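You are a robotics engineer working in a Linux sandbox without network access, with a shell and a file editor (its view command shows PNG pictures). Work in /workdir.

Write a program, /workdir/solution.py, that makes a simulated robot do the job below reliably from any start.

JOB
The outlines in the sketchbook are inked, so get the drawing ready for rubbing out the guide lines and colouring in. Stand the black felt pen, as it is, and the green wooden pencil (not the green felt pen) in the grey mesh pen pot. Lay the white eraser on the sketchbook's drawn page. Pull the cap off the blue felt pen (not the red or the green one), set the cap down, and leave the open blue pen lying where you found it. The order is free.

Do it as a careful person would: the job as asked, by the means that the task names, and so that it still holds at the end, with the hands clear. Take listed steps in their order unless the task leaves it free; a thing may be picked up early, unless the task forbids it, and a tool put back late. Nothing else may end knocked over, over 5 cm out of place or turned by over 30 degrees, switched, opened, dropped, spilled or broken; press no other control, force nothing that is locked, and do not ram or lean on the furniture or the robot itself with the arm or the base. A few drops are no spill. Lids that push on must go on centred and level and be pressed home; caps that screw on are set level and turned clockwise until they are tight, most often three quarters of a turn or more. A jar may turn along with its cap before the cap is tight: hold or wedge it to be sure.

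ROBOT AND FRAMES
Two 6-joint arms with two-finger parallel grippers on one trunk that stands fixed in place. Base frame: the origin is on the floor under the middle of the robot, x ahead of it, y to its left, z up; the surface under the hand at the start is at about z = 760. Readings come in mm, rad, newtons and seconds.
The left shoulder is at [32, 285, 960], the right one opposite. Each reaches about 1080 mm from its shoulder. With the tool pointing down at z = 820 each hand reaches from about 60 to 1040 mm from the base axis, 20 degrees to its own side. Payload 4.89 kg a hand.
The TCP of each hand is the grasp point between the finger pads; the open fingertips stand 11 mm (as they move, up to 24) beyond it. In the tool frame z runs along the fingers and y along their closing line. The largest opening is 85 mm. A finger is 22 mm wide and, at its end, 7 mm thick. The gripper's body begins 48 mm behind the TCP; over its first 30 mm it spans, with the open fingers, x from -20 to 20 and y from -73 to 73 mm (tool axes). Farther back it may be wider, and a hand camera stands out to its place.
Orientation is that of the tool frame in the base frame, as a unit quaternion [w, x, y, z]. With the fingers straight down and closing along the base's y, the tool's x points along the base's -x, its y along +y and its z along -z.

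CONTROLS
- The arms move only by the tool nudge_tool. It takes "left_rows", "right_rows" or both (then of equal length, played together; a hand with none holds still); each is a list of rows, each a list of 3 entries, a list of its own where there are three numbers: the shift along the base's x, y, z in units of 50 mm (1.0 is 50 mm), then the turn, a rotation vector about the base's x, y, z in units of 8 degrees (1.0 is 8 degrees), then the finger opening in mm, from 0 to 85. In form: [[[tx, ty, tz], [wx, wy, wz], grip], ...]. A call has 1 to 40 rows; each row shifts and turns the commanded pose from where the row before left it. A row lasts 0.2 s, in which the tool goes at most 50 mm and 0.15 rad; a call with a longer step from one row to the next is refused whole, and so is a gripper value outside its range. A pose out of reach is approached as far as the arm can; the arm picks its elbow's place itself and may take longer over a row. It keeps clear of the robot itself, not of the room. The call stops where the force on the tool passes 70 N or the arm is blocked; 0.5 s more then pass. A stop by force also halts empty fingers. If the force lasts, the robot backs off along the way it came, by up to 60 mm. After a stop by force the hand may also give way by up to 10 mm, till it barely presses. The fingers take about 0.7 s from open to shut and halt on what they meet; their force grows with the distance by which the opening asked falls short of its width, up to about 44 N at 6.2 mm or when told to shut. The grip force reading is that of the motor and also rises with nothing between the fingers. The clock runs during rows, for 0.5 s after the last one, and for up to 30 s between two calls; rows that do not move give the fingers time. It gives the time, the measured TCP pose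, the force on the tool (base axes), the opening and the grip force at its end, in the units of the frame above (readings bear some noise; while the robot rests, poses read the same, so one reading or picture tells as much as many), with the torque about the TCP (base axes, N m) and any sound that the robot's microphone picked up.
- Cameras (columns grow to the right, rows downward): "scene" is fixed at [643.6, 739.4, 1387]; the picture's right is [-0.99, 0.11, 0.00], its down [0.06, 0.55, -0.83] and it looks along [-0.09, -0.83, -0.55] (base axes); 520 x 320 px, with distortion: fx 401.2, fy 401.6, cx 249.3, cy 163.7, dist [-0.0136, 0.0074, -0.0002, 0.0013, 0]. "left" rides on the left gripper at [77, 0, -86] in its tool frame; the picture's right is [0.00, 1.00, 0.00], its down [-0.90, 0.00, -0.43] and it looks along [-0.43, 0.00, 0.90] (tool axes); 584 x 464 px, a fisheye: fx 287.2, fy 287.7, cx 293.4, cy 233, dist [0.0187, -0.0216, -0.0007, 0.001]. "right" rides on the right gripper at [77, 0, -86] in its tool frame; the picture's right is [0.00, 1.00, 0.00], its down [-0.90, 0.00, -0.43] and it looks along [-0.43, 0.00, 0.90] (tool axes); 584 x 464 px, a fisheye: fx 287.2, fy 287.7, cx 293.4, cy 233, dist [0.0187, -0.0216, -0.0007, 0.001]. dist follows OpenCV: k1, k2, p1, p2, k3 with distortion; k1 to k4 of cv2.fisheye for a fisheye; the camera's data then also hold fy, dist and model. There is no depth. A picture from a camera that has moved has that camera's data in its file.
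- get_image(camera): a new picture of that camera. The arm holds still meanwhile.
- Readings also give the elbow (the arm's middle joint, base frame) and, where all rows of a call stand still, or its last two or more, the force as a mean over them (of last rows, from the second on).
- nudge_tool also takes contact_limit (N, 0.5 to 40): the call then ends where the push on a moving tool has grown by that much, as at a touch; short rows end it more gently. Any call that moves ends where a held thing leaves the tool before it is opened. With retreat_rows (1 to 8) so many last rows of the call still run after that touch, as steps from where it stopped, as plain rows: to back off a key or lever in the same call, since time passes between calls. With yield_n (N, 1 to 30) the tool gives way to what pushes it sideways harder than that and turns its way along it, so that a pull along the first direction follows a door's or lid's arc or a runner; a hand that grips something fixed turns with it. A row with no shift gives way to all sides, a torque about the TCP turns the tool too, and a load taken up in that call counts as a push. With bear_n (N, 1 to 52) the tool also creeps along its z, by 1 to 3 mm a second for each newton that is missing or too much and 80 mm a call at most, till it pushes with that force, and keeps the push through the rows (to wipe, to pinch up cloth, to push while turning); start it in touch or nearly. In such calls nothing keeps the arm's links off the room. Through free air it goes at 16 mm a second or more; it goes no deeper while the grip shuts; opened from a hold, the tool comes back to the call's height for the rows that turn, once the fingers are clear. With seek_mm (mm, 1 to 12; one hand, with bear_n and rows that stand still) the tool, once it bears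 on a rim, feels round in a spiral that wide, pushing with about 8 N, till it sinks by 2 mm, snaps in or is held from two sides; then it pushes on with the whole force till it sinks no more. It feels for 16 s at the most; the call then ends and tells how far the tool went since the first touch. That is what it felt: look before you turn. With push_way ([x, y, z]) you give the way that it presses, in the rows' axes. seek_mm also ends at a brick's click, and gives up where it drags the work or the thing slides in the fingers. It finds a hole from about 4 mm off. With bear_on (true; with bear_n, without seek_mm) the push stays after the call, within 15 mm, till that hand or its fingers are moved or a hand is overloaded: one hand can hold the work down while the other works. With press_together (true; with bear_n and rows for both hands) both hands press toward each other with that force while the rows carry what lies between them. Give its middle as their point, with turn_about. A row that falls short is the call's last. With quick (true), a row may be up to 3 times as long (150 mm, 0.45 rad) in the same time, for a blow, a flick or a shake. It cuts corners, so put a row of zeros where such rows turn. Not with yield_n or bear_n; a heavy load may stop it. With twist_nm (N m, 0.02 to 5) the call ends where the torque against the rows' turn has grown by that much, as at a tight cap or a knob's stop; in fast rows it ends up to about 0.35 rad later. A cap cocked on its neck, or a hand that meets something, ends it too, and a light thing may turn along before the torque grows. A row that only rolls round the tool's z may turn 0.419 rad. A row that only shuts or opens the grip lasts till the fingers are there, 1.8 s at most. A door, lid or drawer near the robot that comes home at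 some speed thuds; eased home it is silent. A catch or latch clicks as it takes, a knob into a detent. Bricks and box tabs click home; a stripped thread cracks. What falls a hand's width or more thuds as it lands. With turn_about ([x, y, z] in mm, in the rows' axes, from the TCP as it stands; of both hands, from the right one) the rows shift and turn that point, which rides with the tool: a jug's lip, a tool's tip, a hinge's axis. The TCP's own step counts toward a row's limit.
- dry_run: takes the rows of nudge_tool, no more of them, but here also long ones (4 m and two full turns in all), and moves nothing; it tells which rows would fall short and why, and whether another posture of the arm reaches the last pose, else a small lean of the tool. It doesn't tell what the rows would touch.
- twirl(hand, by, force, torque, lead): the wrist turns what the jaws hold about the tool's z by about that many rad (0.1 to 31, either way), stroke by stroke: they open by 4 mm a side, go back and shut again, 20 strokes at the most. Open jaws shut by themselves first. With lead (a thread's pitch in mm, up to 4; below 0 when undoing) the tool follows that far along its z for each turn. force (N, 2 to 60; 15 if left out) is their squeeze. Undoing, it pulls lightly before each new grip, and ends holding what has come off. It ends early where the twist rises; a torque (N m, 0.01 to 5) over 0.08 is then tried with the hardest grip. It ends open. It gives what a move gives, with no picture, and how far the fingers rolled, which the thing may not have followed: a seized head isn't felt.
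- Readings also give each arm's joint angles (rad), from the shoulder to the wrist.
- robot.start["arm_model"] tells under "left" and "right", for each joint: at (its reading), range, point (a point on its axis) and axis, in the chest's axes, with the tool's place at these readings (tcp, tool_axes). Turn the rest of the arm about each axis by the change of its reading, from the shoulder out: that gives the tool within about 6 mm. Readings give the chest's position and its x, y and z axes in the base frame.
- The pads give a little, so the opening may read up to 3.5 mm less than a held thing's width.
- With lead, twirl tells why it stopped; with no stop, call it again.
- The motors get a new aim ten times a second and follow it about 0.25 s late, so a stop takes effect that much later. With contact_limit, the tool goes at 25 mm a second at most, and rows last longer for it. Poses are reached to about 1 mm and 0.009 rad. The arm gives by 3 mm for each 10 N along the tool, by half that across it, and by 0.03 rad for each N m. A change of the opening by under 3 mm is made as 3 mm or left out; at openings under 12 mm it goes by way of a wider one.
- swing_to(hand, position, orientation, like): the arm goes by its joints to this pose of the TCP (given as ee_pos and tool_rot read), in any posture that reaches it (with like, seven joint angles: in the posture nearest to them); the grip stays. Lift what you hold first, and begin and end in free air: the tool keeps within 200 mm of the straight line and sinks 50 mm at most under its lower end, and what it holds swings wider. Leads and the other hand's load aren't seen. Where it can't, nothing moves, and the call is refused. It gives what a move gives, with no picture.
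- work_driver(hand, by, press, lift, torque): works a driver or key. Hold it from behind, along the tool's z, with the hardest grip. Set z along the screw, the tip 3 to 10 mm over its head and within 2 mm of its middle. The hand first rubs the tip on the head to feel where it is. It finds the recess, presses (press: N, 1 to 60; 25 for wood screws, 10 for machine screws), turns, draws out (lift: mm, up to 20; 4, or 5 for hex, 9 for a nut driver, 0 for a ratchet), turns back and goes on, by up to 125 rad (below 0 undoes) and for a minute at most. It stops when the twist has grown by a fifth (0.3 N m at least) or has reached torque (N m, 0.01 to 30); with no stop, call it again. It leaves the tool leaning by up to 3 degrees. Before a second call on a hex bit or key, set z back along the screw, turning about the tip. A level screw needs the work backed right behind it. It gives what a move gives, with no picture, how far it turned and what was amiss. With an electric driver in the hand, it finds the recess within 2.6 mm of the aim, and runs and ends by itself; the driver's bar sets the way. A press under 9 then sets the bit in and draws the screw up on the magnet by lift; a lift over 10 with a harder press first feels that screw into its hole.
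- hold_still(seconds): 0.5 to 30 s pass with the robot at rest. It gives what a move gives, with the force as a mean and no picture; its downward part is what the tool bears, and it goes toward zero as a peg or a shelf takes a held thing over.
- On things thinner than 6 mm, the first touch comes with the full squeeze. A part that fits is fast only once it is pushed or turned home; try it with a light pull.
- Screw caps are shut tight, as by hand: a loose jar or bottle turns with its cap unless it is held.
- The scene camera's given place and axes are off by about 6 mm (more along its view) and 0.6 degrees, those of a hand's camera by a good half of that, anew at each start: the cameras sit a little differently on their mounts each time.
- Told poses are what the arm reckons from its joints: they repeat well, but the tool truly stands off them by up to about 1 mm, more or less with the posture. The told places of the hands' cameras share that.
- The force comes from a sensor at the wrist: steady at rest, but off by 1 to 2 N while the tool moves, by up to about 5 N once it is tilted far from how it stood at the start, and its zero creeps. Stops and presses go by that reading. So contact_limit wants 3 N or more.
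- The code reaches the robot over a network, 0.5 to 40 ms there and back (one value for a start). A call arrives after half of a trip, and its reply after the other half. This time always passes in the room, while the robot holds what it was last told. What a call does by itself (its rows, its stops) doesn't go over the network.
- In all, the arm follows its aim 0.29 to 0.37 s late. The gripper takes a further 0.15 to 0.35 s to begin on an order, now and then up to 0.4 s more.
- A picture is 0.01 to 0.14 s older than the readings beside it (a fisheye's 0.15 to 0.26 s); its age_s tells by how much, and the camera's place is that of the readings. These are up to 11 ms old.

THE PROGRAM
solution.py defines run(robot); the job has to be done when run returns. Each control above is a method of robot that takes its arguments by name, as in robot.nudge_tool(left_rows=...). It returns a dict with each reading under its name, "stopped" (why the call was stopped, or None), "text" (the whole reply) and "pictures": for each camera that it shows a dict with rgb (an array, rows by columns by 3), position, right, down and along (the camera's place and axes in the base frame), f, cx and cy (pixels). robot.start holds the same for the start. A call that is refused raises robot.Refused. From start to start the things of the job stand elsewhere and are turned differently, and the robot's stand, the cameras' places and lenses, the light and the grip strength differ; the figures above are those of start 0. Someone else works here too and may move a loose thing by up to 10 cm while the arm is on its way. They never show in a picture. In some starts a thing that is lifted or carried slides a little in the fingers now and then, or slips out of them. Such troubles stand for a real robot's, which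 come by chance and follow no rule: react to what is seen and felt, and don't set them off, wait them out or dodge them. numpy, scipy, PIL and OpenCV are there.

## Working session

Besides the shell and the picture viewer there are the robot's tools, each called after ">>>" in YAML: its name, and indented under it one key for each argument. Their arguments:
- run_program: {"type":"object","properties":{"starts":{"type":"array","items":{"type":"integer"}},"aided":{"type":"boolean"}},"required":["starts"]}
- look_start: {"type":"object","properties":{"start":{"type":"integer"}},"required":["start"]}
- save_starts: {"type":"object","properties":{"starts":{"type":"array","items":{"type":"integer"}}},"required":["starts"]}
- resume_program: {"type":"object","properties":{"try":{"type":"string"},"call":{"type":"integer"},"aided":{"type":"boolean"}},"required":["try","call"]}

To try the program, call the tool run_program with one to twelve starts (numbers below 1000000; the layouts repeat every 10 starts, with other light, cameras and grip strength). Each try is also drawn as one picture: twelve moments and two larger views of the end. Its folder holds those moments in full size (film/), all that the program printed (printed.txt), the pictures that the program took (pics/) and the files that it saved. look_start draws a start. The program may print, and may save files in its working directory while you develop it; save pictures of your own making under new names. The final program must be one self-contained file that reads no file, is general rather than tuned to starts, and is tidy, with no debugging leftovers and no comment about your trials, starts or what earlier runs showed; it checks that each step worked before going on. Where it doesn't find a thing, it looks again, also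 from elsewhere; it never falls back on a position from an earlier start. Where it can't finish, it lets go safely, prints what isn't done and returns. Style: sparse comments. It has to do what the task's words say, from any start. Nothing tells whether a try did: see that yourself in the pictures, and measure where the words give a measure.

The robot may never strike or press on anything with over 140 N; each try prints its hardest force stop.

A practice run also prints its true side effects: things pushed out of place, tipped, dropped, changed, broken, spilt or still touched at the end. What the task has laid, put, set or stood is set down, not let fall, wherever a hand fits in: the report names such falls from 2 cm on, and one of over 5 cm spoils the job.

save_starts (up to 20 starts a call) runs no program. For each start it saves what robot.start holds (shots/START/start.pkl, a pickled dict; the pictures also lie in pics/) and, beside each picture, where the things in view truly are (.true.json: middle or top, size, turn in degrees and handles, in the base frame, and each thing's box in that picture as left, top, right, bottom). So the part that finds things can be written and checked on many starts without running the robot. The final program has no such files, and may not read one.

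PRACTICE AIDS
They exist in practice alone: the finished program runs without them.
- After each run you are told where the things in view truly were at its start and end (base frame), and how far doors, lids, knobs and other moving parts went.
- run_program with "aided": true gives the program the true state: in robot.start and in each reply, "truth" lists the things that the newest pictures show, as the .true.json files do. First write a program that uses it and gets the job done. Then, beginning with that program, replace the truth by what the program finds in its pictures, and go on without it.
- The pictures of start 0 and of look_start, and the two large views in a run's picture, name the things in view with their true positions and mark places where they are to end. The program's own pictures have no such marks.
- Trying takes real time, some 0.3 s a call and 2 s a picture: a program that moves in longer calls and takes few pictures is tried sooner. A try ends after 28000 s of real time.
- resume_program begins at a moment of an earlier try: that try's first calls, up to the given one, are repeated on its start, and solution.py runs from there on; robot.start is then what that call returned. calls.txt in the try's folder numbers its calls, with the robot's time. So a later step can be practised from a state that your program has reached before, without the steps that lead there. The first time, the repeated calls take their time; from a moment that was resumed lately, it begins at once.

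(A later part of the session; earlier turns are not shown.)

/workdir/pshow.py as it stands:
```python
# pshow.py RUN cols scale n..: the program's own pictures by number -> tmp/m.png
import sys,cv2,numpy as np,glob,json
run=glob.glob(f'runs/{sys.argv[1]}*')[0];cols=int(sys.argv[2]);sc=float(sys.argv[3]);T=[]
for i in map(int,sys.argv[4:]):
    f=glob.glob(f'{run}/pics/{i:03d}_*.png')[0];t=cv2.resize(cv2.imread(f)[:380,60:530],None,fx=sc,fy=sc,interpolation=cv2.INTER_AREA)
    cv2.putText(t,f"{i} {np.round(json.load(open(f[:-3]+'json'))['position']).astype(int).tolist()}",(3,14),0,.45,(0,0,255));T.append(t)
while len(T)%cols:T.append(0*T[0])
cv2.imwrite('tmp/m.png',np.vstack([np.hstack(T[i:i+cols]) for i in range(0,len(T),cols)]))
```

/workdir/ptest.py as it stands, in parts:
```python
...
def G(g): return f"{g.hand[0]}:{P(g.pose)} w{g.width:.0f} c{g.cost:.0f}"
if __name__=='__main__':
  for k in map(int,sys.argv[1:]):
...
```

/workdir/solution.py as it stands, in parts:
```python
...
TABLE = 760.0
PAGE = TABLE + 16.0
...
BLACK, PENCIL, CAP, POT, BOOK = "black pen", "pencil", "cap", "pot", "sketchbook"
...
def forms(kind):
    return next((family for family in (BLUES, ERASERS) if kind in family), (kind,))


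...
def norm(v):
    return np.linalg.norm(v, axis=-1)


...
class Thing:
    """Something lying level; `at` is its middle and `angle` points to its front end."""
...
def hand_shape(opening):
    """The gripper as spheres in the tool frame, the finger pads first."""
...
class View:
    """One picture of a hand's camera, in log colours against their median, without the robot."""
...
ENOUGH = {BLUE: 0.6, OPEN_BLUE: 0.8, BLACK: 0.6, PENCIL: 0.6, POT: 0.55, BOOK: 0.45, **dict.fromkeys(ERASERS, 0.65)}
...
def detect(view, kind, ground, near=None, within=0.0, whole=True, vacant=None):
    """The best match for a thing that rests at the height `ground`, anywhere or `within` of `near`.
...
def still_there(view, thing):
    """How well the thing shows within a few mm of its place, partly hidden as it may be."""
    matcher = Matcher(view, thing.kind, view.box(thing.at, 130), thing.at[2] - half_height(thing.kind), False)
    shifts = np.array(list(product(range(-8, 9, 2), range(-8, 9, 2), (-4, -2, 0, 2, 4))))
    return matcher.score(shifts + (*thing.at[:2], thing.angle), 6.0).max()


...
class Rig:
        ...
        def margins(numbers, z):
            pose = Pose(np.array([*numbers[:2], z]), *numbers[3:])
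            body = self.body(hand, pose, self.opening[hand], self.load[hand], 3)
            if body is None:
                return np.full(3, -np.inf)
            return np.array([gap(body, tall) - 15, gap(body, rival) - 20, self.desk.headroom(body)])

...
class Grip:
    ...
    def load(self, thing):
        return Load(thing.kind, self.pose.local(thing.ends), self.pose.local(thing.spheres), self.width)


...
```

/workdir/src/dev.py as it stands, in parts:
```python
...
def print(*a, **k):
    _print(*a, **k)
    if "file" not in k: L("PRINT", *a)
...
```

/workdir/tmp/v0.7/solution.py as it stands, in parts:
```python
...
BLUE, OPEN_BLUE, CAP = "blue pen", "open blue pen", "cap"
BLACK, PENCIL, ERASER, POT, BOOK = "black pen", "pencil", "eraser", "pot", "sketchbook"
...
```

View /workdir/tmp/end016.png

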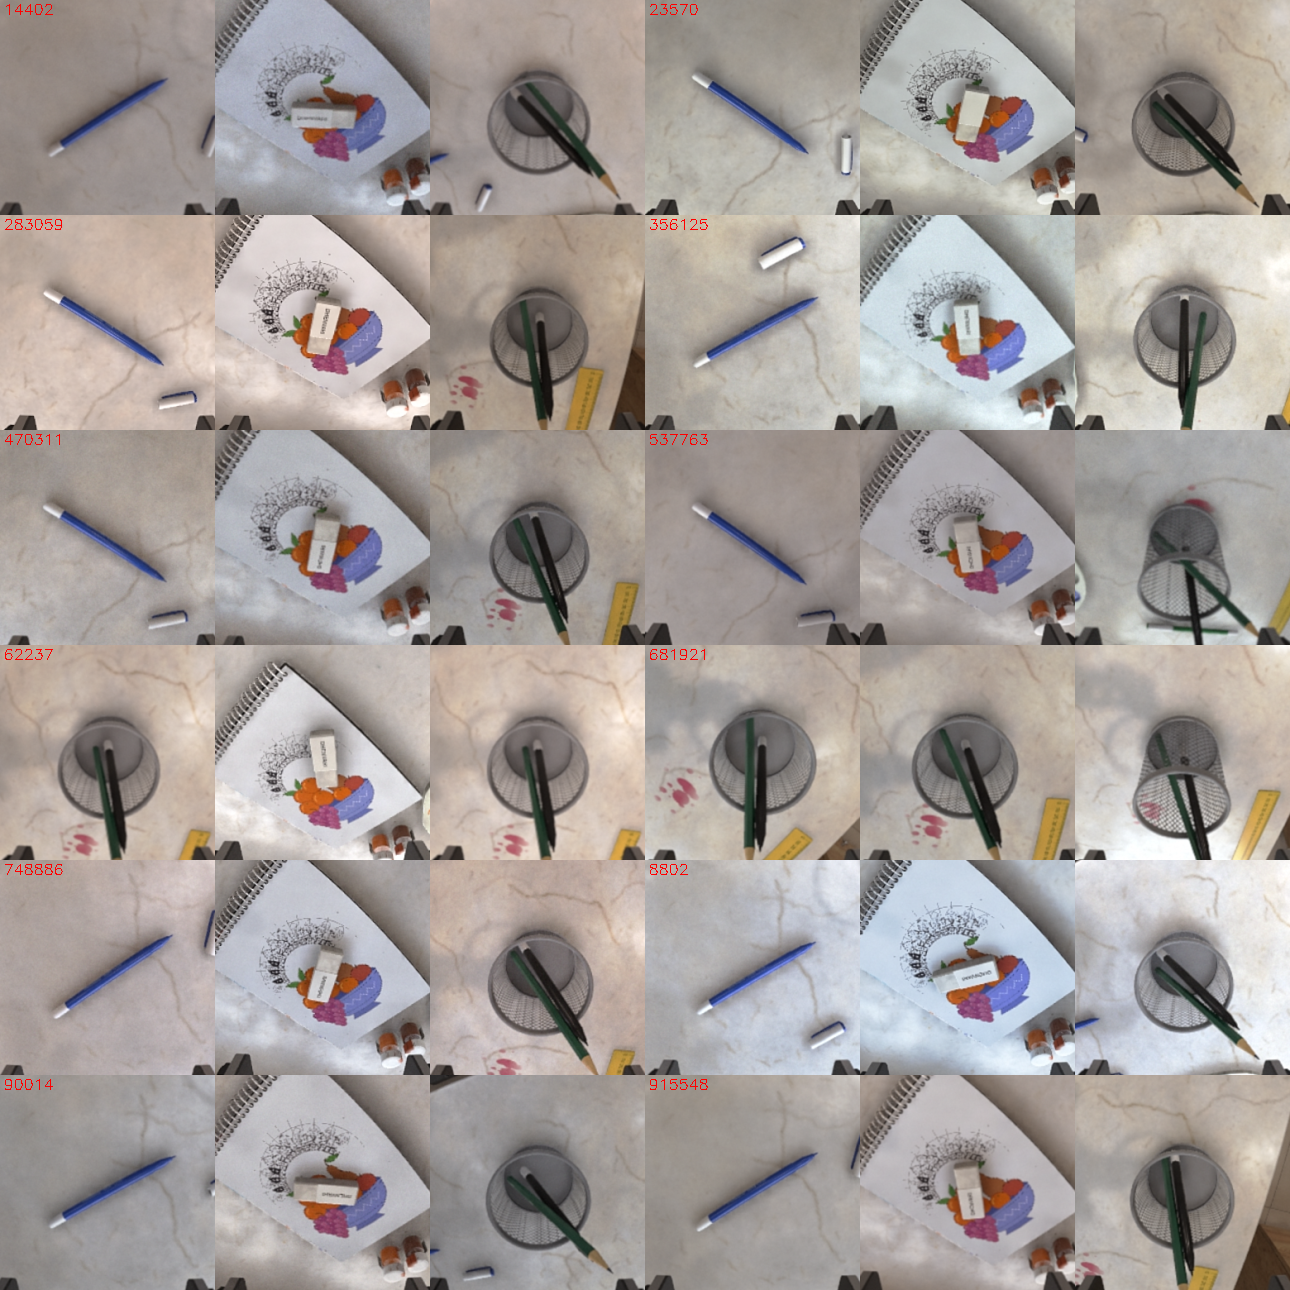

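```bash
cd /workdir && export PYTHONPATH=$PYTHONPATH:/workdir && python3 pshow.py 016_start681921 4 0.55 129 154 165 172 && cp tmp/m.png tmp/a.png && python3 pshow.py 016_start90014 2 0.55 145 175 && cp tmp/m.png tmp/b.png && N=$(ls runs/016_start62237/pics/*.png | tail -7 | sed 's/.*\///; s/_.*//' | sed 's/^0*//' | head -2 | tr '\n' ' ') && python3 pshow.py 016_start62237 2 0.55 $N && python3 - <<'E'
import cv2,numpy as np
a,b,c=(cv2.imread(f'tmp/{n}.png') for n in 'abm');cv2.imwrite('tmp/m.png',np.vstack([a,np.hstack([b,c])]))
from solution import *
import json,glob
from PIL import Image
def view(f):
    j=json.load(open(f[:-3]+'json'));j['rgb']=np.array(Image.open(f).convert('RGB'));j.setdefault('f',j.get('fx'))
    ax=np.array([j['right'],j['down'],j['along']]);y=ax[0];z=0.9*ax[2]-0.43*ax[1];z/=norm(z);x=np.cross(y,z);at=np.array(j['position'])-77*x+86*z
    s=hand_shape(85 if at[2]>1000 or abs(z[2])>.97 else 7).copy();s[:,:3]=s[:,:3]@np.array([x,y,z])+at
    return View(j,s)
for run,p,ns in (('681921',(664,430),(106,108,129,136,138,141,143,154,161,163,167,174,176)),('90014',(619,275),(124,145,157,159,175,192))):
    out=[]
    for n in ns:
        v=view(glob.glob(f'runs/016_start{run}/pics/{n:03d}_*.png')[0]);pot=Thing(POT,np.array([*p,TABLE]));t=detect(v,POT,TABLE,pot.at,130)
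        out.append(f"{n}: {t.score:.2f}/{norm(t.at-pot.at):.0f} there {still_there(v,pot):.2f}" if t else f'{n}: -')
    print(run,out)
E
```

```text
681921 ['106: 0.53/7 there 0.61', '108: 0.59/9 there 0.75', '129: 0.28/3 there 0.53', '136: 0.55/7 there 0.61', '138: 0.60/9 there 0.81', '141: 0.51/7 there 0.50', '143: 0.40/14 there 0.69', '154: 0.25/103 there 0.36', '161: 0.54/8 there 0.58', '163: 0.59/8 there 0.73', '167: 0.52/7 there 0.68', '174: 0.51/15 there 0.57', '176: 0.58/9 there 0.67']
90014 ['124: 0.69/4 there 0.78', '145: 0.48/4 there 0.76', '157: 0.60/6 there 0.69', '159: 0.66/3 there 0.72', '175: 0.38/118 there 0.75', '192: 0.72/3 there 0.79']
```

View /workdir/tmp/m.png

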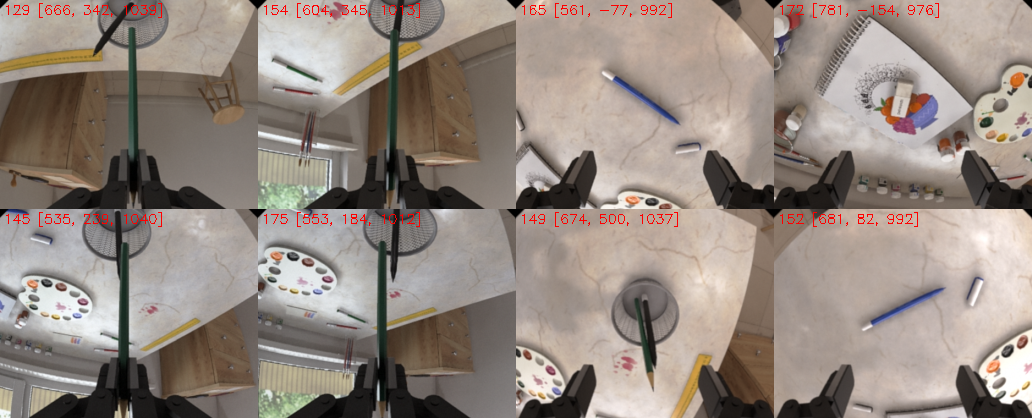

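```bash
cd /workdir && export PYTHONPATH=$PYTHONPATH:/workdir && cat > margins.py <<'E'
# close-up scores of every kind on the program's own pictures; python3 margins.py KINDS|all RUN..
from solution import *
import json,glob,sys,pickle
from PIL import Image
OFF=[(0,0),(0,0),(50,50),(50,50),(50,100),(50,100),(0,50),(100,100),(50,50),(50,0)]
POTS=[(625,204),(664,430),(652,204),(848,423),(619,275),(818,474),(617,471),(730,505),(661,543),(718,476)]
ERS=[(546,220),(610,284),(745,145),(799,-72),(763,264),(671,195),(561,215),(780,-40),(596,99),(750,-139)]
def view(f,opening=85):
    j=json.load(open(f[:-3]+'json'));j['rgb']=np.array(Image.open(f).convert('RGB'));j.setdefault('f',j.get('fx'))
    ax=np.array([j['right'],j['down'],j['along']]);y=ax[0];z=0.9*ax[2]-0.43*ax[1];z/=norm(z);x=np.cross(y,z);at=np.array(j['position'])-77*x+86*z
    s=hand_shape(opening).copy();s[:,:3]=s[:,:3]@np.array([x,y,z])+at
    v=View(j,s);v.tcp,v.tool=at,np.array([x,y,z]);return v
def places(k):
    o=np.array([*OFF[k],0])
    return {POT:np.array([*POTS[k],760.]),BOOK:o+(922,-118,776.),BLUE:o+(621,-49,765.),BLACK:o+(868,-109,780.),PENCIL:o+(555,-400,764.),ERASER:np.array([*ERS[k],766.])}
def closeups(runs,kinds):
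    for run in sorted(r for p in runs for r in glob.glob(f'runs/{p}_*')):
        k=int(run.split('start')[1])%10
        for f in sorted(glob.glob(run+'/pics/*.png'))[8:]:
            j=json.load(open(f[:-3]+'json'));ax=np.array([j['right'],j['down'],j['along']]);z=0.9*ax[2]-0.43*ax[1];z/=norm(z);x=np.cross(ax[0],z);at=np.array(j['position'])-77*x+86*z
            for kind,p in places(k).items():
                d=(p-at)@z
                if kind in kinds and d>(180 if kind in(POT,BOOK) else 130) and d<300 and norm(p-at-d*z-17*x)<16: yield run[5:].replace('_start','.'),f,kind,p
if __name__=='__main__':
    kinds=[POT,BOOK,BLUE,BLACK,PENCIL,ERASER] if sys.argv[1]=='all' else sys.argv[1].split(',');R={}
    for run,f,kind,p in closeups(sys.argv[2:],kinds):
        v=view(f);ts=[detect(v,form,PAGE if kind in(BOOK,BLACK) else TABLE,p,25,vacant=lambda q:1) for form in forms(kind)[:2 if kind==BLUE else 1]]
        t=max(filter(None,ts),key=lambda t:t.score,default=None)
        if t and (t.score>0.3): R.setdefault(t.kind,[]).append((round(float(t.score),2),run+'/'+f.split('/')[-1][:3]))
    for kind,r in R.items(): r.sort();print(kind,ENOUGH[kind],len(r),np.percentile([x[0] for x in r],[10,50]).round(2),' '.join(f'{a}@{b[4:]}' for a,b in r[:9]))
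E
timeout 570 python3 margins.py all 010 014 > tmp/a.txt & timeout 570 python3 margins.py all 011 016 > tmp/b.txt; wait; cat tmp/a.txt tmp/b.txt
```

```text
blue pen 0.6 22 [0.94 0.96] 0.9@402979/017 0.93@91731/017 0.94@102/017 0.94@5120/017 0.94@7753/017 0.95@774017/017 0.96@100/017 0.96@103/016 0.96@104/016
open blue pen 0.8 44 [0.96 0.97] 0.96@103/045 0.96@105/054 0.96@106/045 0.96@260442/054 0.96@5120/046 0.96@5120/156 0.96@55328/045 0.96@55328/133 0.96@774017/047
pot 0.55 135 [0.77 0.87] 0.6@55328/131 0.6@55328/142 0.62@55328/077 0.63@55328/135 0.64@107/154 0.64@107/161 0.65@55328/103 0.67@107/069 0.68@107/099
black pen 0.6 22 [0.81 0.87] 0.78@38865/058 0.8@102/058 0.81@260442/059 0.82@774017/052 0.83@108/050 0.83@129906/050 0.84@604184/059 0.85@104/058 0.86@402979/051
sketchbook 0.45 71 [0.61 0.76] 0.48@107/101 0.49@107/157 0.52@107/118 0.54@774017/157 0.56@774017/102 0.56@774017/118 0.59@402979/137 0.61@402979/097 0.62@260442/149
eraser 0.65 23 [0.95 0.97] 0.91@55328/082 0.94@38865/109 0.95@108/083 0.95@109/083 0.95@604184/093 0.96@129906/082 0.96@402979/083 0.96@5120/105 0.97@102/091
pencil 0.6 22 [0.92 0.94] 0.66@260442/116 0.7@402979/104 0.92@105/132 0.93@102/126 0.93@106/106 0.93@48210/121 0.93@55328/105 0.93@7753/103 0.94@107/124
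blue pen 0.6 24 [0.93 0.96] 0.92@470311/017 0.93@5120/017 0.93@64019/017 0.94@877206/017 0.95@73341/017 0.95@9913/017 0.95@14402/016 0.95@62237/016 0.95@681921/017
open blue pen 0.8 49 [0.96 0.97] 0.95@64019/046 0.95@64019/142 0.95@62237/046 0.96@450064/053 0.96@450064/158 0.96@5120/046 0.96@5120/281 0.96@5120/485 0.96@877206/045
pot 0.55 172 [0.65 0.86] 0.51@681921/141 0.51@681921/174 0.52@208472/089 0.52@681921/167 0.53@681921/106 0.54@681921/161 0.55@208472/116 0.55@681921/081 0.55@681921/136
black pen 0.6 24 [0.81 0.88] 0.8@90014/058 0.81@190358/051 0.81@450064/058 0.82@208472/059 0.82@537763/051 0.83@712347/052 0.84@748886/050 0.85@31785/058 0.87@356125/058
sketchbook 0.45 95 [0.57 0.75] 0.49@62237/156 0.5@62237/117 0.51@6427/116 0.51@877206/137 0.53@6427/100 0.53@470311/137 0.55@6427/155 0.55@62237/101 0.56@712347/102
eraser 0.65 25 [0.94 0.98] 0.33@333330/098 0.87@190358/085 0.94@450064/087 0.95@90014/092 0.96@14402/094 0.96@915548/085 0.97@31785/109 0.97@712347/105 0.97@877206/082
pencil 0.6 24 [0.88 0.94] 0.63@877206/105 0.73@470311/104 0.87@8802/134 0.9@64019/114 0.91@9913/105 0.92@14402/116 0.92@62237/124 0.92@681921/110 0.93@333330/123
```

```bash
cd /workdir && cmp solution.py tmp/solution_v014.py && echo same && wc -l solution.py && cat margins.py && cat src/p2_vision.py
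```

```text
same
1414 solution.py
# close-up scores of every kind on the program's own pictures; python3 margins.py KINDS|all RUN..
from solution import *
import json,glob,sys,pickle
from PIL import Image
OFF=[(0,0),(0,0),(50,50),(50,50),(50,100),(50,100),(0,50),(100,100),(50,50),(50,0)]
POTS=[(625,204),(664,430),(652,204),(848,423),(619,275),(818,474),(617,471),(730,505),(661,543),(718,476)]
ERS=[(546,220),(610,284),(745,145),(799,-72),(763,264),(671,195),(561,215),(780,-40),(596,99),(750,-139)]
def view(f,opening=85):
    j=json.load(open(f[:-3]+'json'));j['rgb']=np.array(Image.open(f).convert('RGB'));j.setdefault('f',j.get('fx'))
    ax=np.array([j['right'],j['down'],j['along']]);y=ax[0];z=0.9*ax[2]-0.43*ax[1];z/=norm(z);x=np.cross(y,z);at=np.array(j['position'])-77*x+86*z
    s=hand_shape(opening).copy();s[:,:3]=s[:,:3]@np.array([x,y,z])+at
    v=View(j,s);v.tcp,v.tool=at,np.array([x,y,z]);return v
def places(k):
    o=np.array([*OFF[k],0])
    return {POT:np.array([*POTS[k],760.]),BOOK:o+(922,-118,776.),BLUE:o+(621,-49,765.),BLACK:o+(868,-109,780.),PENCIL:o+(555,-400,764.),ERASER:np.array([*ERS[k],766.])}
def closeups(runs,kinds):
    for run in sorted(r for p in runs for r in glob.glob(f'runs/{p}_*')):
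        k=int(run.split('start')[1])%10
        for f in sorted(glob.glob(run+'/pics/*.png'))[8:]:
            j=json.load(open(f[:-3]+'json'));ax=np.array([j['right'],j['down'],j['along']]);z=0.9*ax[2]-0.43*ax[1];z/=norm(z);x=np.cross(ax[0],z);at=np.array(j['position'])-77*x+86*z
            for kind,p in places(k).items():
                d=(p-at)@z
                if kind in kinds and d>(180 if kind in(POT,BOOK) else 130) and d<300 and norm(p-at-d*z-17*x)<16: yield run[5:].replace('_start','.'),f,kind,p
if __name__=='__main__':
    kinds=[POT,BOOK,BLUE,BLACK,PENCIL,ERASER] if sys.argv[1]=='all' else sys.argv[1].split(',');R={}
    for run,f,kind,p in closeups(sys.argv[2:],kinds):
        v=view(f);ts=[detect(v,form,PAGE if kind in(BOOK,BLACK) else TABLE,p,25,vacant=lambda q:1) for form in forms(kind)[:2 if kind==BLUE else 1]]
        t=max(filter(None,ts),key=lambda t:t.score,default=None)
        if t and (t.score>0.3): R.setdefault(t.kind,[]).append((round(float(t.score),2),run+'/'+f.split('/')[-1][:3]))
    for kind,r in R.items(): r.sort();print(kind,ENOUGH[kind],len(r),np.percentile([x[0] for x in r],[10,50]).round(2),' '.join(f'{a}@{b[4:]}' for a,b in r[:9]))
# ---------------------------------------------------------------- vision

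# Weights on log red, green and blue.
LIGHT = np.array([1, 1, 1]) / 3
BLUENESS = np.array([-0.6, -0.4, 1.0])
GREENNESS = np.array([-0.7, 1.0, -0.3])
TINT = np.zeros(3)  # stands for any hue


def channel(colours, weights):
    return (colours @ weights if weights.any() else np.ptp(colours, axis=-1)).astype(np.float32)


class View:
    """One picture of a hand's camera, in log colours against their median, without the robot."""

    def __init__(self, picture, robot_spheres=()):
        self.camera = picture
        self.eye = np.array(picture["position"], float)
        self.axes = np.array([picture["right"], picture["down"], picture["along"]], float)
        self.image = np.log(picture["rgb"].astype(np.float32) + 6.0)
        self.hidden = np.ones(self.image.shape[:2], np.uint8)
        cv2.circle(self.hidden, (int(picture["cx"]), int(picture["cy"])), int(1.06 * picture["f"]), 0, -1)
        for *centre, radius in robot_spheres:
            ray = np.array(centre) - self.eye
            if norm(ray) > radius + 30 and ray @ self.axes[2] > 0:
                size = 1.1 * picture["f"] * np.arcsin(min(1.0, (radius + 4) / norm(ray)))
                cv2.circle(self.hidden, self.project(np.array(centre)).astype(int).tolist(), int(size), 1, -1)
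        self.image -= np.median(self.image[::4, ::4][self.hidden[::4, ::4] == 0], axis=0)
        self.masked = np.where(self.hidden[..., None], np.float32(np.nan), self.image)

    def project(self, points):
        x, y, z = np.moveaxis((points - self.eye) @ self.axes.T, -1, 0)
        r = np.hypot(x, y) + 1e-9
        theta = np.minimum(np.arctan2(r, z), 1.6)
        scale = theta * (1 + theta ** 2 * np.polyval(self.camera["dist"][3::-1], theta ** 2)) / r
        return np.stack([self.camera["cx"] + self.camera["f"] * scale * x,
                         self.camera["cy"] + self.camera["fy"] * scale * y], -1)

    def sample(self, points):
        """Log colours at a 2-D array of points; NaN where they can't be seen."""
        pixels = self.project(points).astype(np.float32)
        return cv2.remap(self.masked, pixels, None, cv2.INTER_LINEAR, borderValue=(np.nan,) * 3)

    def plan(self, box, z, step=1):
        """The picture as a map of the level plane at height z, indexed [x, y]."""
        x, y = np.meshgrid(np.arange(*box[:2], step), np.arange(*box[2:], step), indexing="ij")
        image = self.sample(np.dstack([x, y, np.full(x.shape, z)]))
        image[np.hypot(x - self.eye[0], y - self.eye[1]) > 2.6 * (self.eye[2] - z)] = np.nan
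        return image

    def box(self, near=None, reach=0):
        centre = self.eye if near is None else near
        reach = reach or 1.6 * (self.eye[2] - TABLE)
        x, y = (np.clip([centre[i] - reach, centre[i] + reach], *DESK[2 * i:2 * i + 2]) for i in (0, 1))
        return tuple(int(v) for v in (x[0], max(x[1], x[0] + 8), y[0], max(y[1], y[0] + 8)))


def known_mean(values, axis=-1):
    count = np.isfinite(values).sum(axis)
    return np.where(count > 0, np.nansum(values, axis) / np.maximum(count, 1), np.nan)


def morph(image, operation, size):
    filled = np.nan_to_num(image, nan=float(known_mean(image.ravel())))
    kernel = cv2.getStructuringElement(cv2.MORPH_ELLIPSE if size < 10 else cv2.MORPH_RECT, (size, size))
    return cv2.morphologyEx(filled, operation, kernel) + 0 * image


@dataclass(eq=False)
class Mark:
    """A feature of a thing: across `points`, the colour `weights` exceed by about `level` on
    the side against `normals`. With `apart`, the two samples keep that distance. A small
    feature is widened to `spread`; a `faint` one may show either way round in the hand's shadow."""
    points: np.ndarray
    normals: np.ndarray
    weights: np.ndarray
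    level: float
    apart: float = 0.0
    rise: float = 0.0
    spread: int = 1
    faint: bool = False


def edge(a, b, normal, weights, level, count=4, apart=0.0):
    return Mark(np.linspace(a, b, count), np.tile(normal, (count, 1)), weights, level, apart)


def sides(start, stop, half, weights, level, pieces):
    cuts = np.linspace(start, stop, pieces + 1)
    return [edge((a + 3, s * half), (b - 3, s * half), (0, s), weights, level)
            for a, b in zip(cuts, cuts[1:]) for s in (-1, 1)]


def end(x, facing, weights, level, half=1.0, apart=0.0):
    return edge((x, -half), (x, half), (facing, 0), weights, level, 3, apart)


def patch(inside, outside, weights, level):
    shift = np.subtract(outside, inside)
    middle = np.add(inside, outside) / 2
    return Mark(middle[None], shift[None] / norm(shift), weights, level, norm(shift))


def ring(middle, radius, weights, level, apart=0.0, rise=0.0):
    ways = np.array([towards(a)[:2] for a in range(0, 360, 8)])
    return Mark(middle + radius * ways, ways, weights, level, apart, rise)


def having(*marks, **changes):
    return [replace(mark, **changes) for mark in marks]


def slab(half):
    ends = end(-30, -1, LIGHT, 0.08, half - 4), end(30, 1, LIGHT, 0.08, half - 4)
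    return having(*sides(-30, 30, half, LIGHT, 0.08, 2), *ends, faint=True)


DARK_BLUE, DARK_GREEN, PAPER = BLUENESS - LIGHT, GREENNESS - LIGHT / 4, LIGHT + 2 * BLUENESS
BARREL = sides(-52, 44, 4.5, BLUENESS, 0.35, 3) + having(end(-52.5, -1, BLUENESS, 0.35), rise=4)
MARKS = {
    BLUE: BARREL + having(end(44.5, 1, BLUENESS, 0.35, apart=9), patch((38, 0), (56, 0), BLUENESS, 0.35), rise=4)
    + having(patch((87.5, 0), (104, 0), BLUENESS, 0.25), rise=3, spread=9),
    OPEN_BLUE: BARREL + [patch((52, 0), (52, 11), DARK_BLUE, 0.4), patch((40, 0), (87, 0), BLUENESS, 0.35)]
    + having(patch((65, 0), (65, 16), BLUENESS, 0.25), spread=5),
    BLACK: sides(-52, 50, 4.5, -LIGHT, 0.3, 3) + [patch((52, 0), (78, 0), -LIGHT, 0.3)]
    + having(end(-52.5, -1, -LIGHT, 0.4), patch((-45, 0), (-62, 0), -LIGHT, 0.6),
             *(patch((-62, 0), (-62, y), LIGHT, 0.15) for y in (-10, 10)), rise=4),
    PENCIL: sides(-85, 64, 3.5, DARK_GREEN, 0.3, 4)
    + [end(-85, -1, DARK_GREEN, 0.3), end(64, 1, DARK_GREEN, 0.3), patch((68, 0), (68, 10), -BLUENESS, 0.08)],
    ERASER: slab(11) + [edge((-22, 3 * s), (0, 3 * s), (0, s), -LIGHT, 0.1, 8, 6) for s in (-1, 1)],
    BLANK: slab(11),
    EDGEWISE: slab(6),
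    POT: [ring(0, 40, -LIGHT, 0.1, rise=POT_RIM - TABLE - 3), ring(0, 40, -LIGHT, 0.1, rise=2),
          ring(0, 40, -LIGHT, 0.2, 40, rise=2)],
    BOOK: [edge((-85, 74 * s), (95, 74 * s), (0, s), PAPER, 0.15, 16) for s in (-1, 1)]
    + [edge((105, -65), (105, 65), (1, 0), PAPER, 0.15, 12), ring((33, -3), 44, TINT, 0.25, 40)],
}
# Points that have no hue, with the most tint that they may show.
GREY = {BLACK: (np.linspace((-45, 0), (45, 0), 12), 0.2), POT: (ring(0, 20, TINT, 0).points, 0.12),
        **dict.fromkeys(ERASERS, (np.linspace((-26, 0), (26, 0), 12), 0.1))}
# Where in each thing the seed points of the search lie, and the score that counts as found.
SEED_AT = {BOOK: (33.0, -3.0), ERASER: (-11.0, 0.0)}
ENOUGH = {BLUE: 0.6, OPEN_BLUE: 0.8, BLACK: 0.6, PENCIL: 0.6, POT: 0.55, BOOK: 0.45, **dict.fromkeys(ERASERS, 0.65)}
PLAIN = (BLANK, EDGEWISE)
# The colour of a standing pen, its level, and the stretch from the foot over which it shows.
SHAFT = {PENCIL: (GREENNESS, 0.25, 6, 146), BLACK: (-LIGHT - 2 * GREENNESS, 0.7, 22, 132)}


def seed_map(kind, image):
    """Places that might belong to such a thing."""
    if kind in (*BLUES, PENCIL):
        return morph(channel(image, GREENNESS if kind == PENCIL else BLUENESS), cv2.MORPH_TOPHAT, 17) > 0.12
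    if kind == BLACK:
        return morph(channel(image, LIGHT), cv2.MORPH_BLACKHAT, 17) > 0.5
    if kind == ERASER:
        return morph(channel(image, LIGHT), cv2.MORPH_BLACKHAT, 11) > 0.06
    if kind in PLAIN:
        return morph(channel(image, LIGHT), cv2.MORPH_TOPHAT, 41) > 0.08
    if kind == BOOK:
        return cv2.blur(np.float32(channel(image, TINT) > 0.35), (61, 61)) > 0.45
    return np.ones(image.shape[:2], bool)


class Matcher:
    """Scores placements (x, y, angle) of one kind of thing in one view."""

    def __init__(self, view, kind, box, ground, whole):
        z = ground + half_height(kind) * (2 if kind in ERASERS else 1)
        self.kind, self.origin, self.marks, self.whole = kind, np.array(box[::2]), MARKS[kind], whole
        plans = {rise: view.plan(box, z + rise) for rise in {m.rise for m in self.marks}}
        self.eye, self.colours = view.eye, plans[min(plans)]
        if kind == BLACK:  # its glint would split the barrel
            plans = {rise: np.dstack([morph(c, cv2.MORPH_OPEN, 5) for c in cv2.split(plan)])
                     for rise, plan in plans.items()}
        self.plan = plans[min(plans)]
        keys = [(m.rise, m.spread, tuple(m.weights)) for m in self.marks]
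        maps = {}
        for rise, spread, weights in set(keys):
            image = cv2.GaussianBlur(channel(plans[rise], np.array(weights)), (3, 3), 0.7)
            maps[rise, spread, weights] = morph(image, cv2.MORPH_DILATE, spread) if spread > 1 else image
        self.maps = [maps[key] for key in keys]

    def read(self, image, places, points):
        middles = (places[:, :2] - self.origin) @ [1, 1j]
        p = middles[:, None] + np.exp(1j * np.radians(places[:, 2:])) * (points @ [1, 1j])
        return cv2.remap(image, p.imag.astype(np.float32), p.real.astype(np.float32), cv2.INTER_LINEAR,
                         borderValue=(np.nan,) * 3)

    def parts(self, places, apart, softness=1.0):
        """How well each mark shows, and how much of it is hidden."""
        fits, hidden = [], []
        for mark, image in zip(self.marks, self.maps):
            shift = (mark.apart or apart) / 2 * mark.normals
            step = self.read(image, places, mark.points - shift) - self.read(image, places, mark.points + shift)
            hidden.append(np.isnan(step).mean(1))
            if self.kind == POT and mark is self.marks[0]:  # the rim shows only where it is the outline
                step[(self.eye[:2] - places[:, :2]) @ mark.normals.T > POT_RADIUS] = np.nan
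            fit = known_mean(np.tanh(step / (mark.level * softness)))
            fits.append(abs(fit) if mark.faint and not self.whole else fit)
        return np.array(fits).T, np.array(hidden).T

    def score(self, places, apart):
        if len(places) > 20000:
            return np.concatenate([self.score(half, apart) for half in np.array_split(places, 2)])
        fits, hidden = self.parts(places, apart)
        worst = np.sort(np.nan_to_num(fits, nan=1.0), 1)[:, :2].mean(1)
        score = (known_mean(fits) + worst) / 2 - (0.6 * hidden.max(1) if self.whole else 0.2 * hidden.mean(1))
        if self.kind in GREY:
            points, allowed = GREY[self.kind]
            colour = np.nan_to_num(known_mean(self.read(self.colours, places, points), 1))
            score -= 3 * np.maximum(0, channel(colour, TINT) - allowed)
        return np.where(hidden.mean(1) < 0.6, score, -1.0)

    def refine(self, place):
        steps = np.array(list(product((0, -1, 1, -2, 2), repeat=3)), float)
        steps[:, 2] *= self.kind != POT
        for size, apart in ((2.0, 6.0), (1.0, 5.0), (0.5, 3.0), (0.25, 3.0)):
            tries = place + size * steps
            place = tries[np.nan_to_num(self.parts(tries, apart, 3.0)[0], nan=0.2).mean(1).argmax()]
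        return place


def detect(view, kind, ground, near=None, within=0.0, whole=True, vacant=None):
    """The best match for a thing that rests at the height `ground`, anywhere or `within` of `near`.
    What is known by its outline alone counts for less, and only at `vacant` places."""
    matcher = Matcher(view, kind, view.box(near, within and within + 130), ground, whole)

    def rate(places, apart):
        return matcher.score(places, apart) * (0.75 * vacant(places[:, :2]) if kind in PLAIN else 1)

    if np.isfinite(matcher.plan[..., 0]).sum() < 1000:
        return None
    seeds = np.argwhere(seed_map(kind, matcher.plan)[::3, ::3]) * 3 + matcher.origin
    turns = range(0, 180, 10) if kind in PLAIN else range(0, 360, {POT: 360, ERASER: 10}.get(kind, 4))
    sx, sy = SEED_AT.get(kind, (0.0, 0.0))
    places = np.vstack([np.column_stack([seeds - (sx * towards(a) + sy * towards(a + 90))[:2],
                                         np.full(len(seeds), a)]) for a in turns])
    if within:
        places = places[norm(places[:, :2] - near[:2]) <= within]
    if not len(places):
        return None
    scores, fits = rate(places, 7.0), []
    for _ in range(4):
        start = places[scores.argmax()]
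        scores[(norm(places[:, :2] - start[:2]) < 8) & (abs(wrap(places[:, 2] - start[2])) < 20)] = -2
        fits.append(matcher.refine(start))
    if kind in SIZE:
        best = fits[rate(np.array(fits), 5.0).argmax()]
        turned = best + np.outer(np.arange(-24, 25), towards(best[2])) + (0, 0, 180)
        fits.append(matcher.refine(turned[rate(turned, 5.0).argmax()]))
    scores = rate(np.array(fits), 5.0)
    x, y, angle = fits[scores.argmax()]
    return Thing(kind, np.array([x, y, ground + half_height(kind)]), wrap(angle), scores.max())


def still_there(view, thing):
    """How well the thing shows within a few mm of its place, partly hidden as it may be."""
    matcher = Matcher(view, thing.kind, view.box(thing.at, 130), thing.at[2] - half_height(thing.kind), False)
    shifts = np.array(list(product(range(-8, 9, 2), range(-8, 9, 2), (-4, -2, 0, 2, 4))))
    return matcher.score(shifts + (*thing.at[:2], thing.angle), 6.0).max()


def standing_in(view, pot, kind):
    """The score, foot and top of the best match for a pen that leans in the pot."""
    length = SIZE[kind][1] - SIZE[kind][0]
    weights, level, first, last = SHAFT[kind]
    stations = np.linspace(first, last, 20)[:, None]

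    def ends(lines):
        foot = pot.at + np.insert(lines[:, :2], 2, POT_FLOOR - TABLE, 1)
        way = pot.at + np.insert(lines[:, 2:], 2, POT_RIM - TABLE, 1) - foot
        return foot, way / norm(way)[:, None]

    def scores(lines, apart):
        foot, way = ends(lines)
        middle = foot[:, None] + stations * way[:, None]
        across = np.cross(way, foot - view.eye)
        end_on = norm(across) < 0.25 * norm(foot - view.eye)
        across = (across / norm(across)[:, None])[:, None]
        left, right, *inside = (view.sample(middle + y * across) @ weights for y in (-apart, apart, -2.5, 0, 2.5))
        fit = np.tanh((np.max(inside, 0) - np.maximum(left, right)) / level)
        extent = norm(np.diff(view.project(middle[:, [0, -1]]), axis=1)[:, 0])
        score = np.nan_to_num(fit).mean(1) - end_on
        return score, score * extent ** 0.25  # of two lines that fit, the longer one reaches the pen's ends

    disc = [p for p in product(range(-35, 36, 5), repeat=2) if np.hypot(*p) < 36]
    lines = np.array([(*foot, *rim) for foot in disc for rim in disc if np.hypot(*rim) > 20], float)
    lines = lines[np.argsort(-scores(lines, 8.5)[1])[:20]]
    lines = (lines[:, None] + list(product((-2, 0, 2), repeat=4))).reshape(-1, 4)
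    fits, merits = scores(lines, 7.0)
    (foot,), (way,) = ends(lines[[merits.argmax()]])
    return fits.max(), np.array([foot, foot + length * way])


def distance_to(mask):
    return cv2.distanceTransform((~mask).astype(np.uint8), cv2.DIST_L2, 5)


def bare_votes(view, step):
    """A map of the desk: above zero where the view shows the bare table, below where it doesn't."""
    plan = cv2.resize(view.plan(DESK, TABLE, step / 2), None, fx=0.5, fy=0.5, interpolation=cv2.INTER_AREA)
    seen = np.isfinite(plan[..., 0])
    odd = plan @ LIGHT < -0.6
    for weights, level in ((LIGHT, 0.2), (BLUENESS, 0.15), (GREENNESS, 0.1)):
        highest, lowest = (cv2.dilate(np.nan_to_num(s * channel(plan, weights), nan=-9), np.ones((3, 3)))
                           for s in (1, -1))
        odd |= seen & (highest + lowest > level)
    plain = seen & (distance_to(odd) * step > 8)
    _, labels = cv2.connectedComponents(plain.astype(np.uint8), connectivity=4)
    table = plain & (labels == np.bincount(labels[plain], minlength=1).argmax())
    x, y = np.indices(seen.shape) * step + (DESK[::2] - view.eye[:2])[:, None, None]
    return (table * 2.0 - 1.0) * seen * (1 + (x ** 2 + y ** 2) / (view.eye[2] - TABLE) ** 2) ** -2
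```

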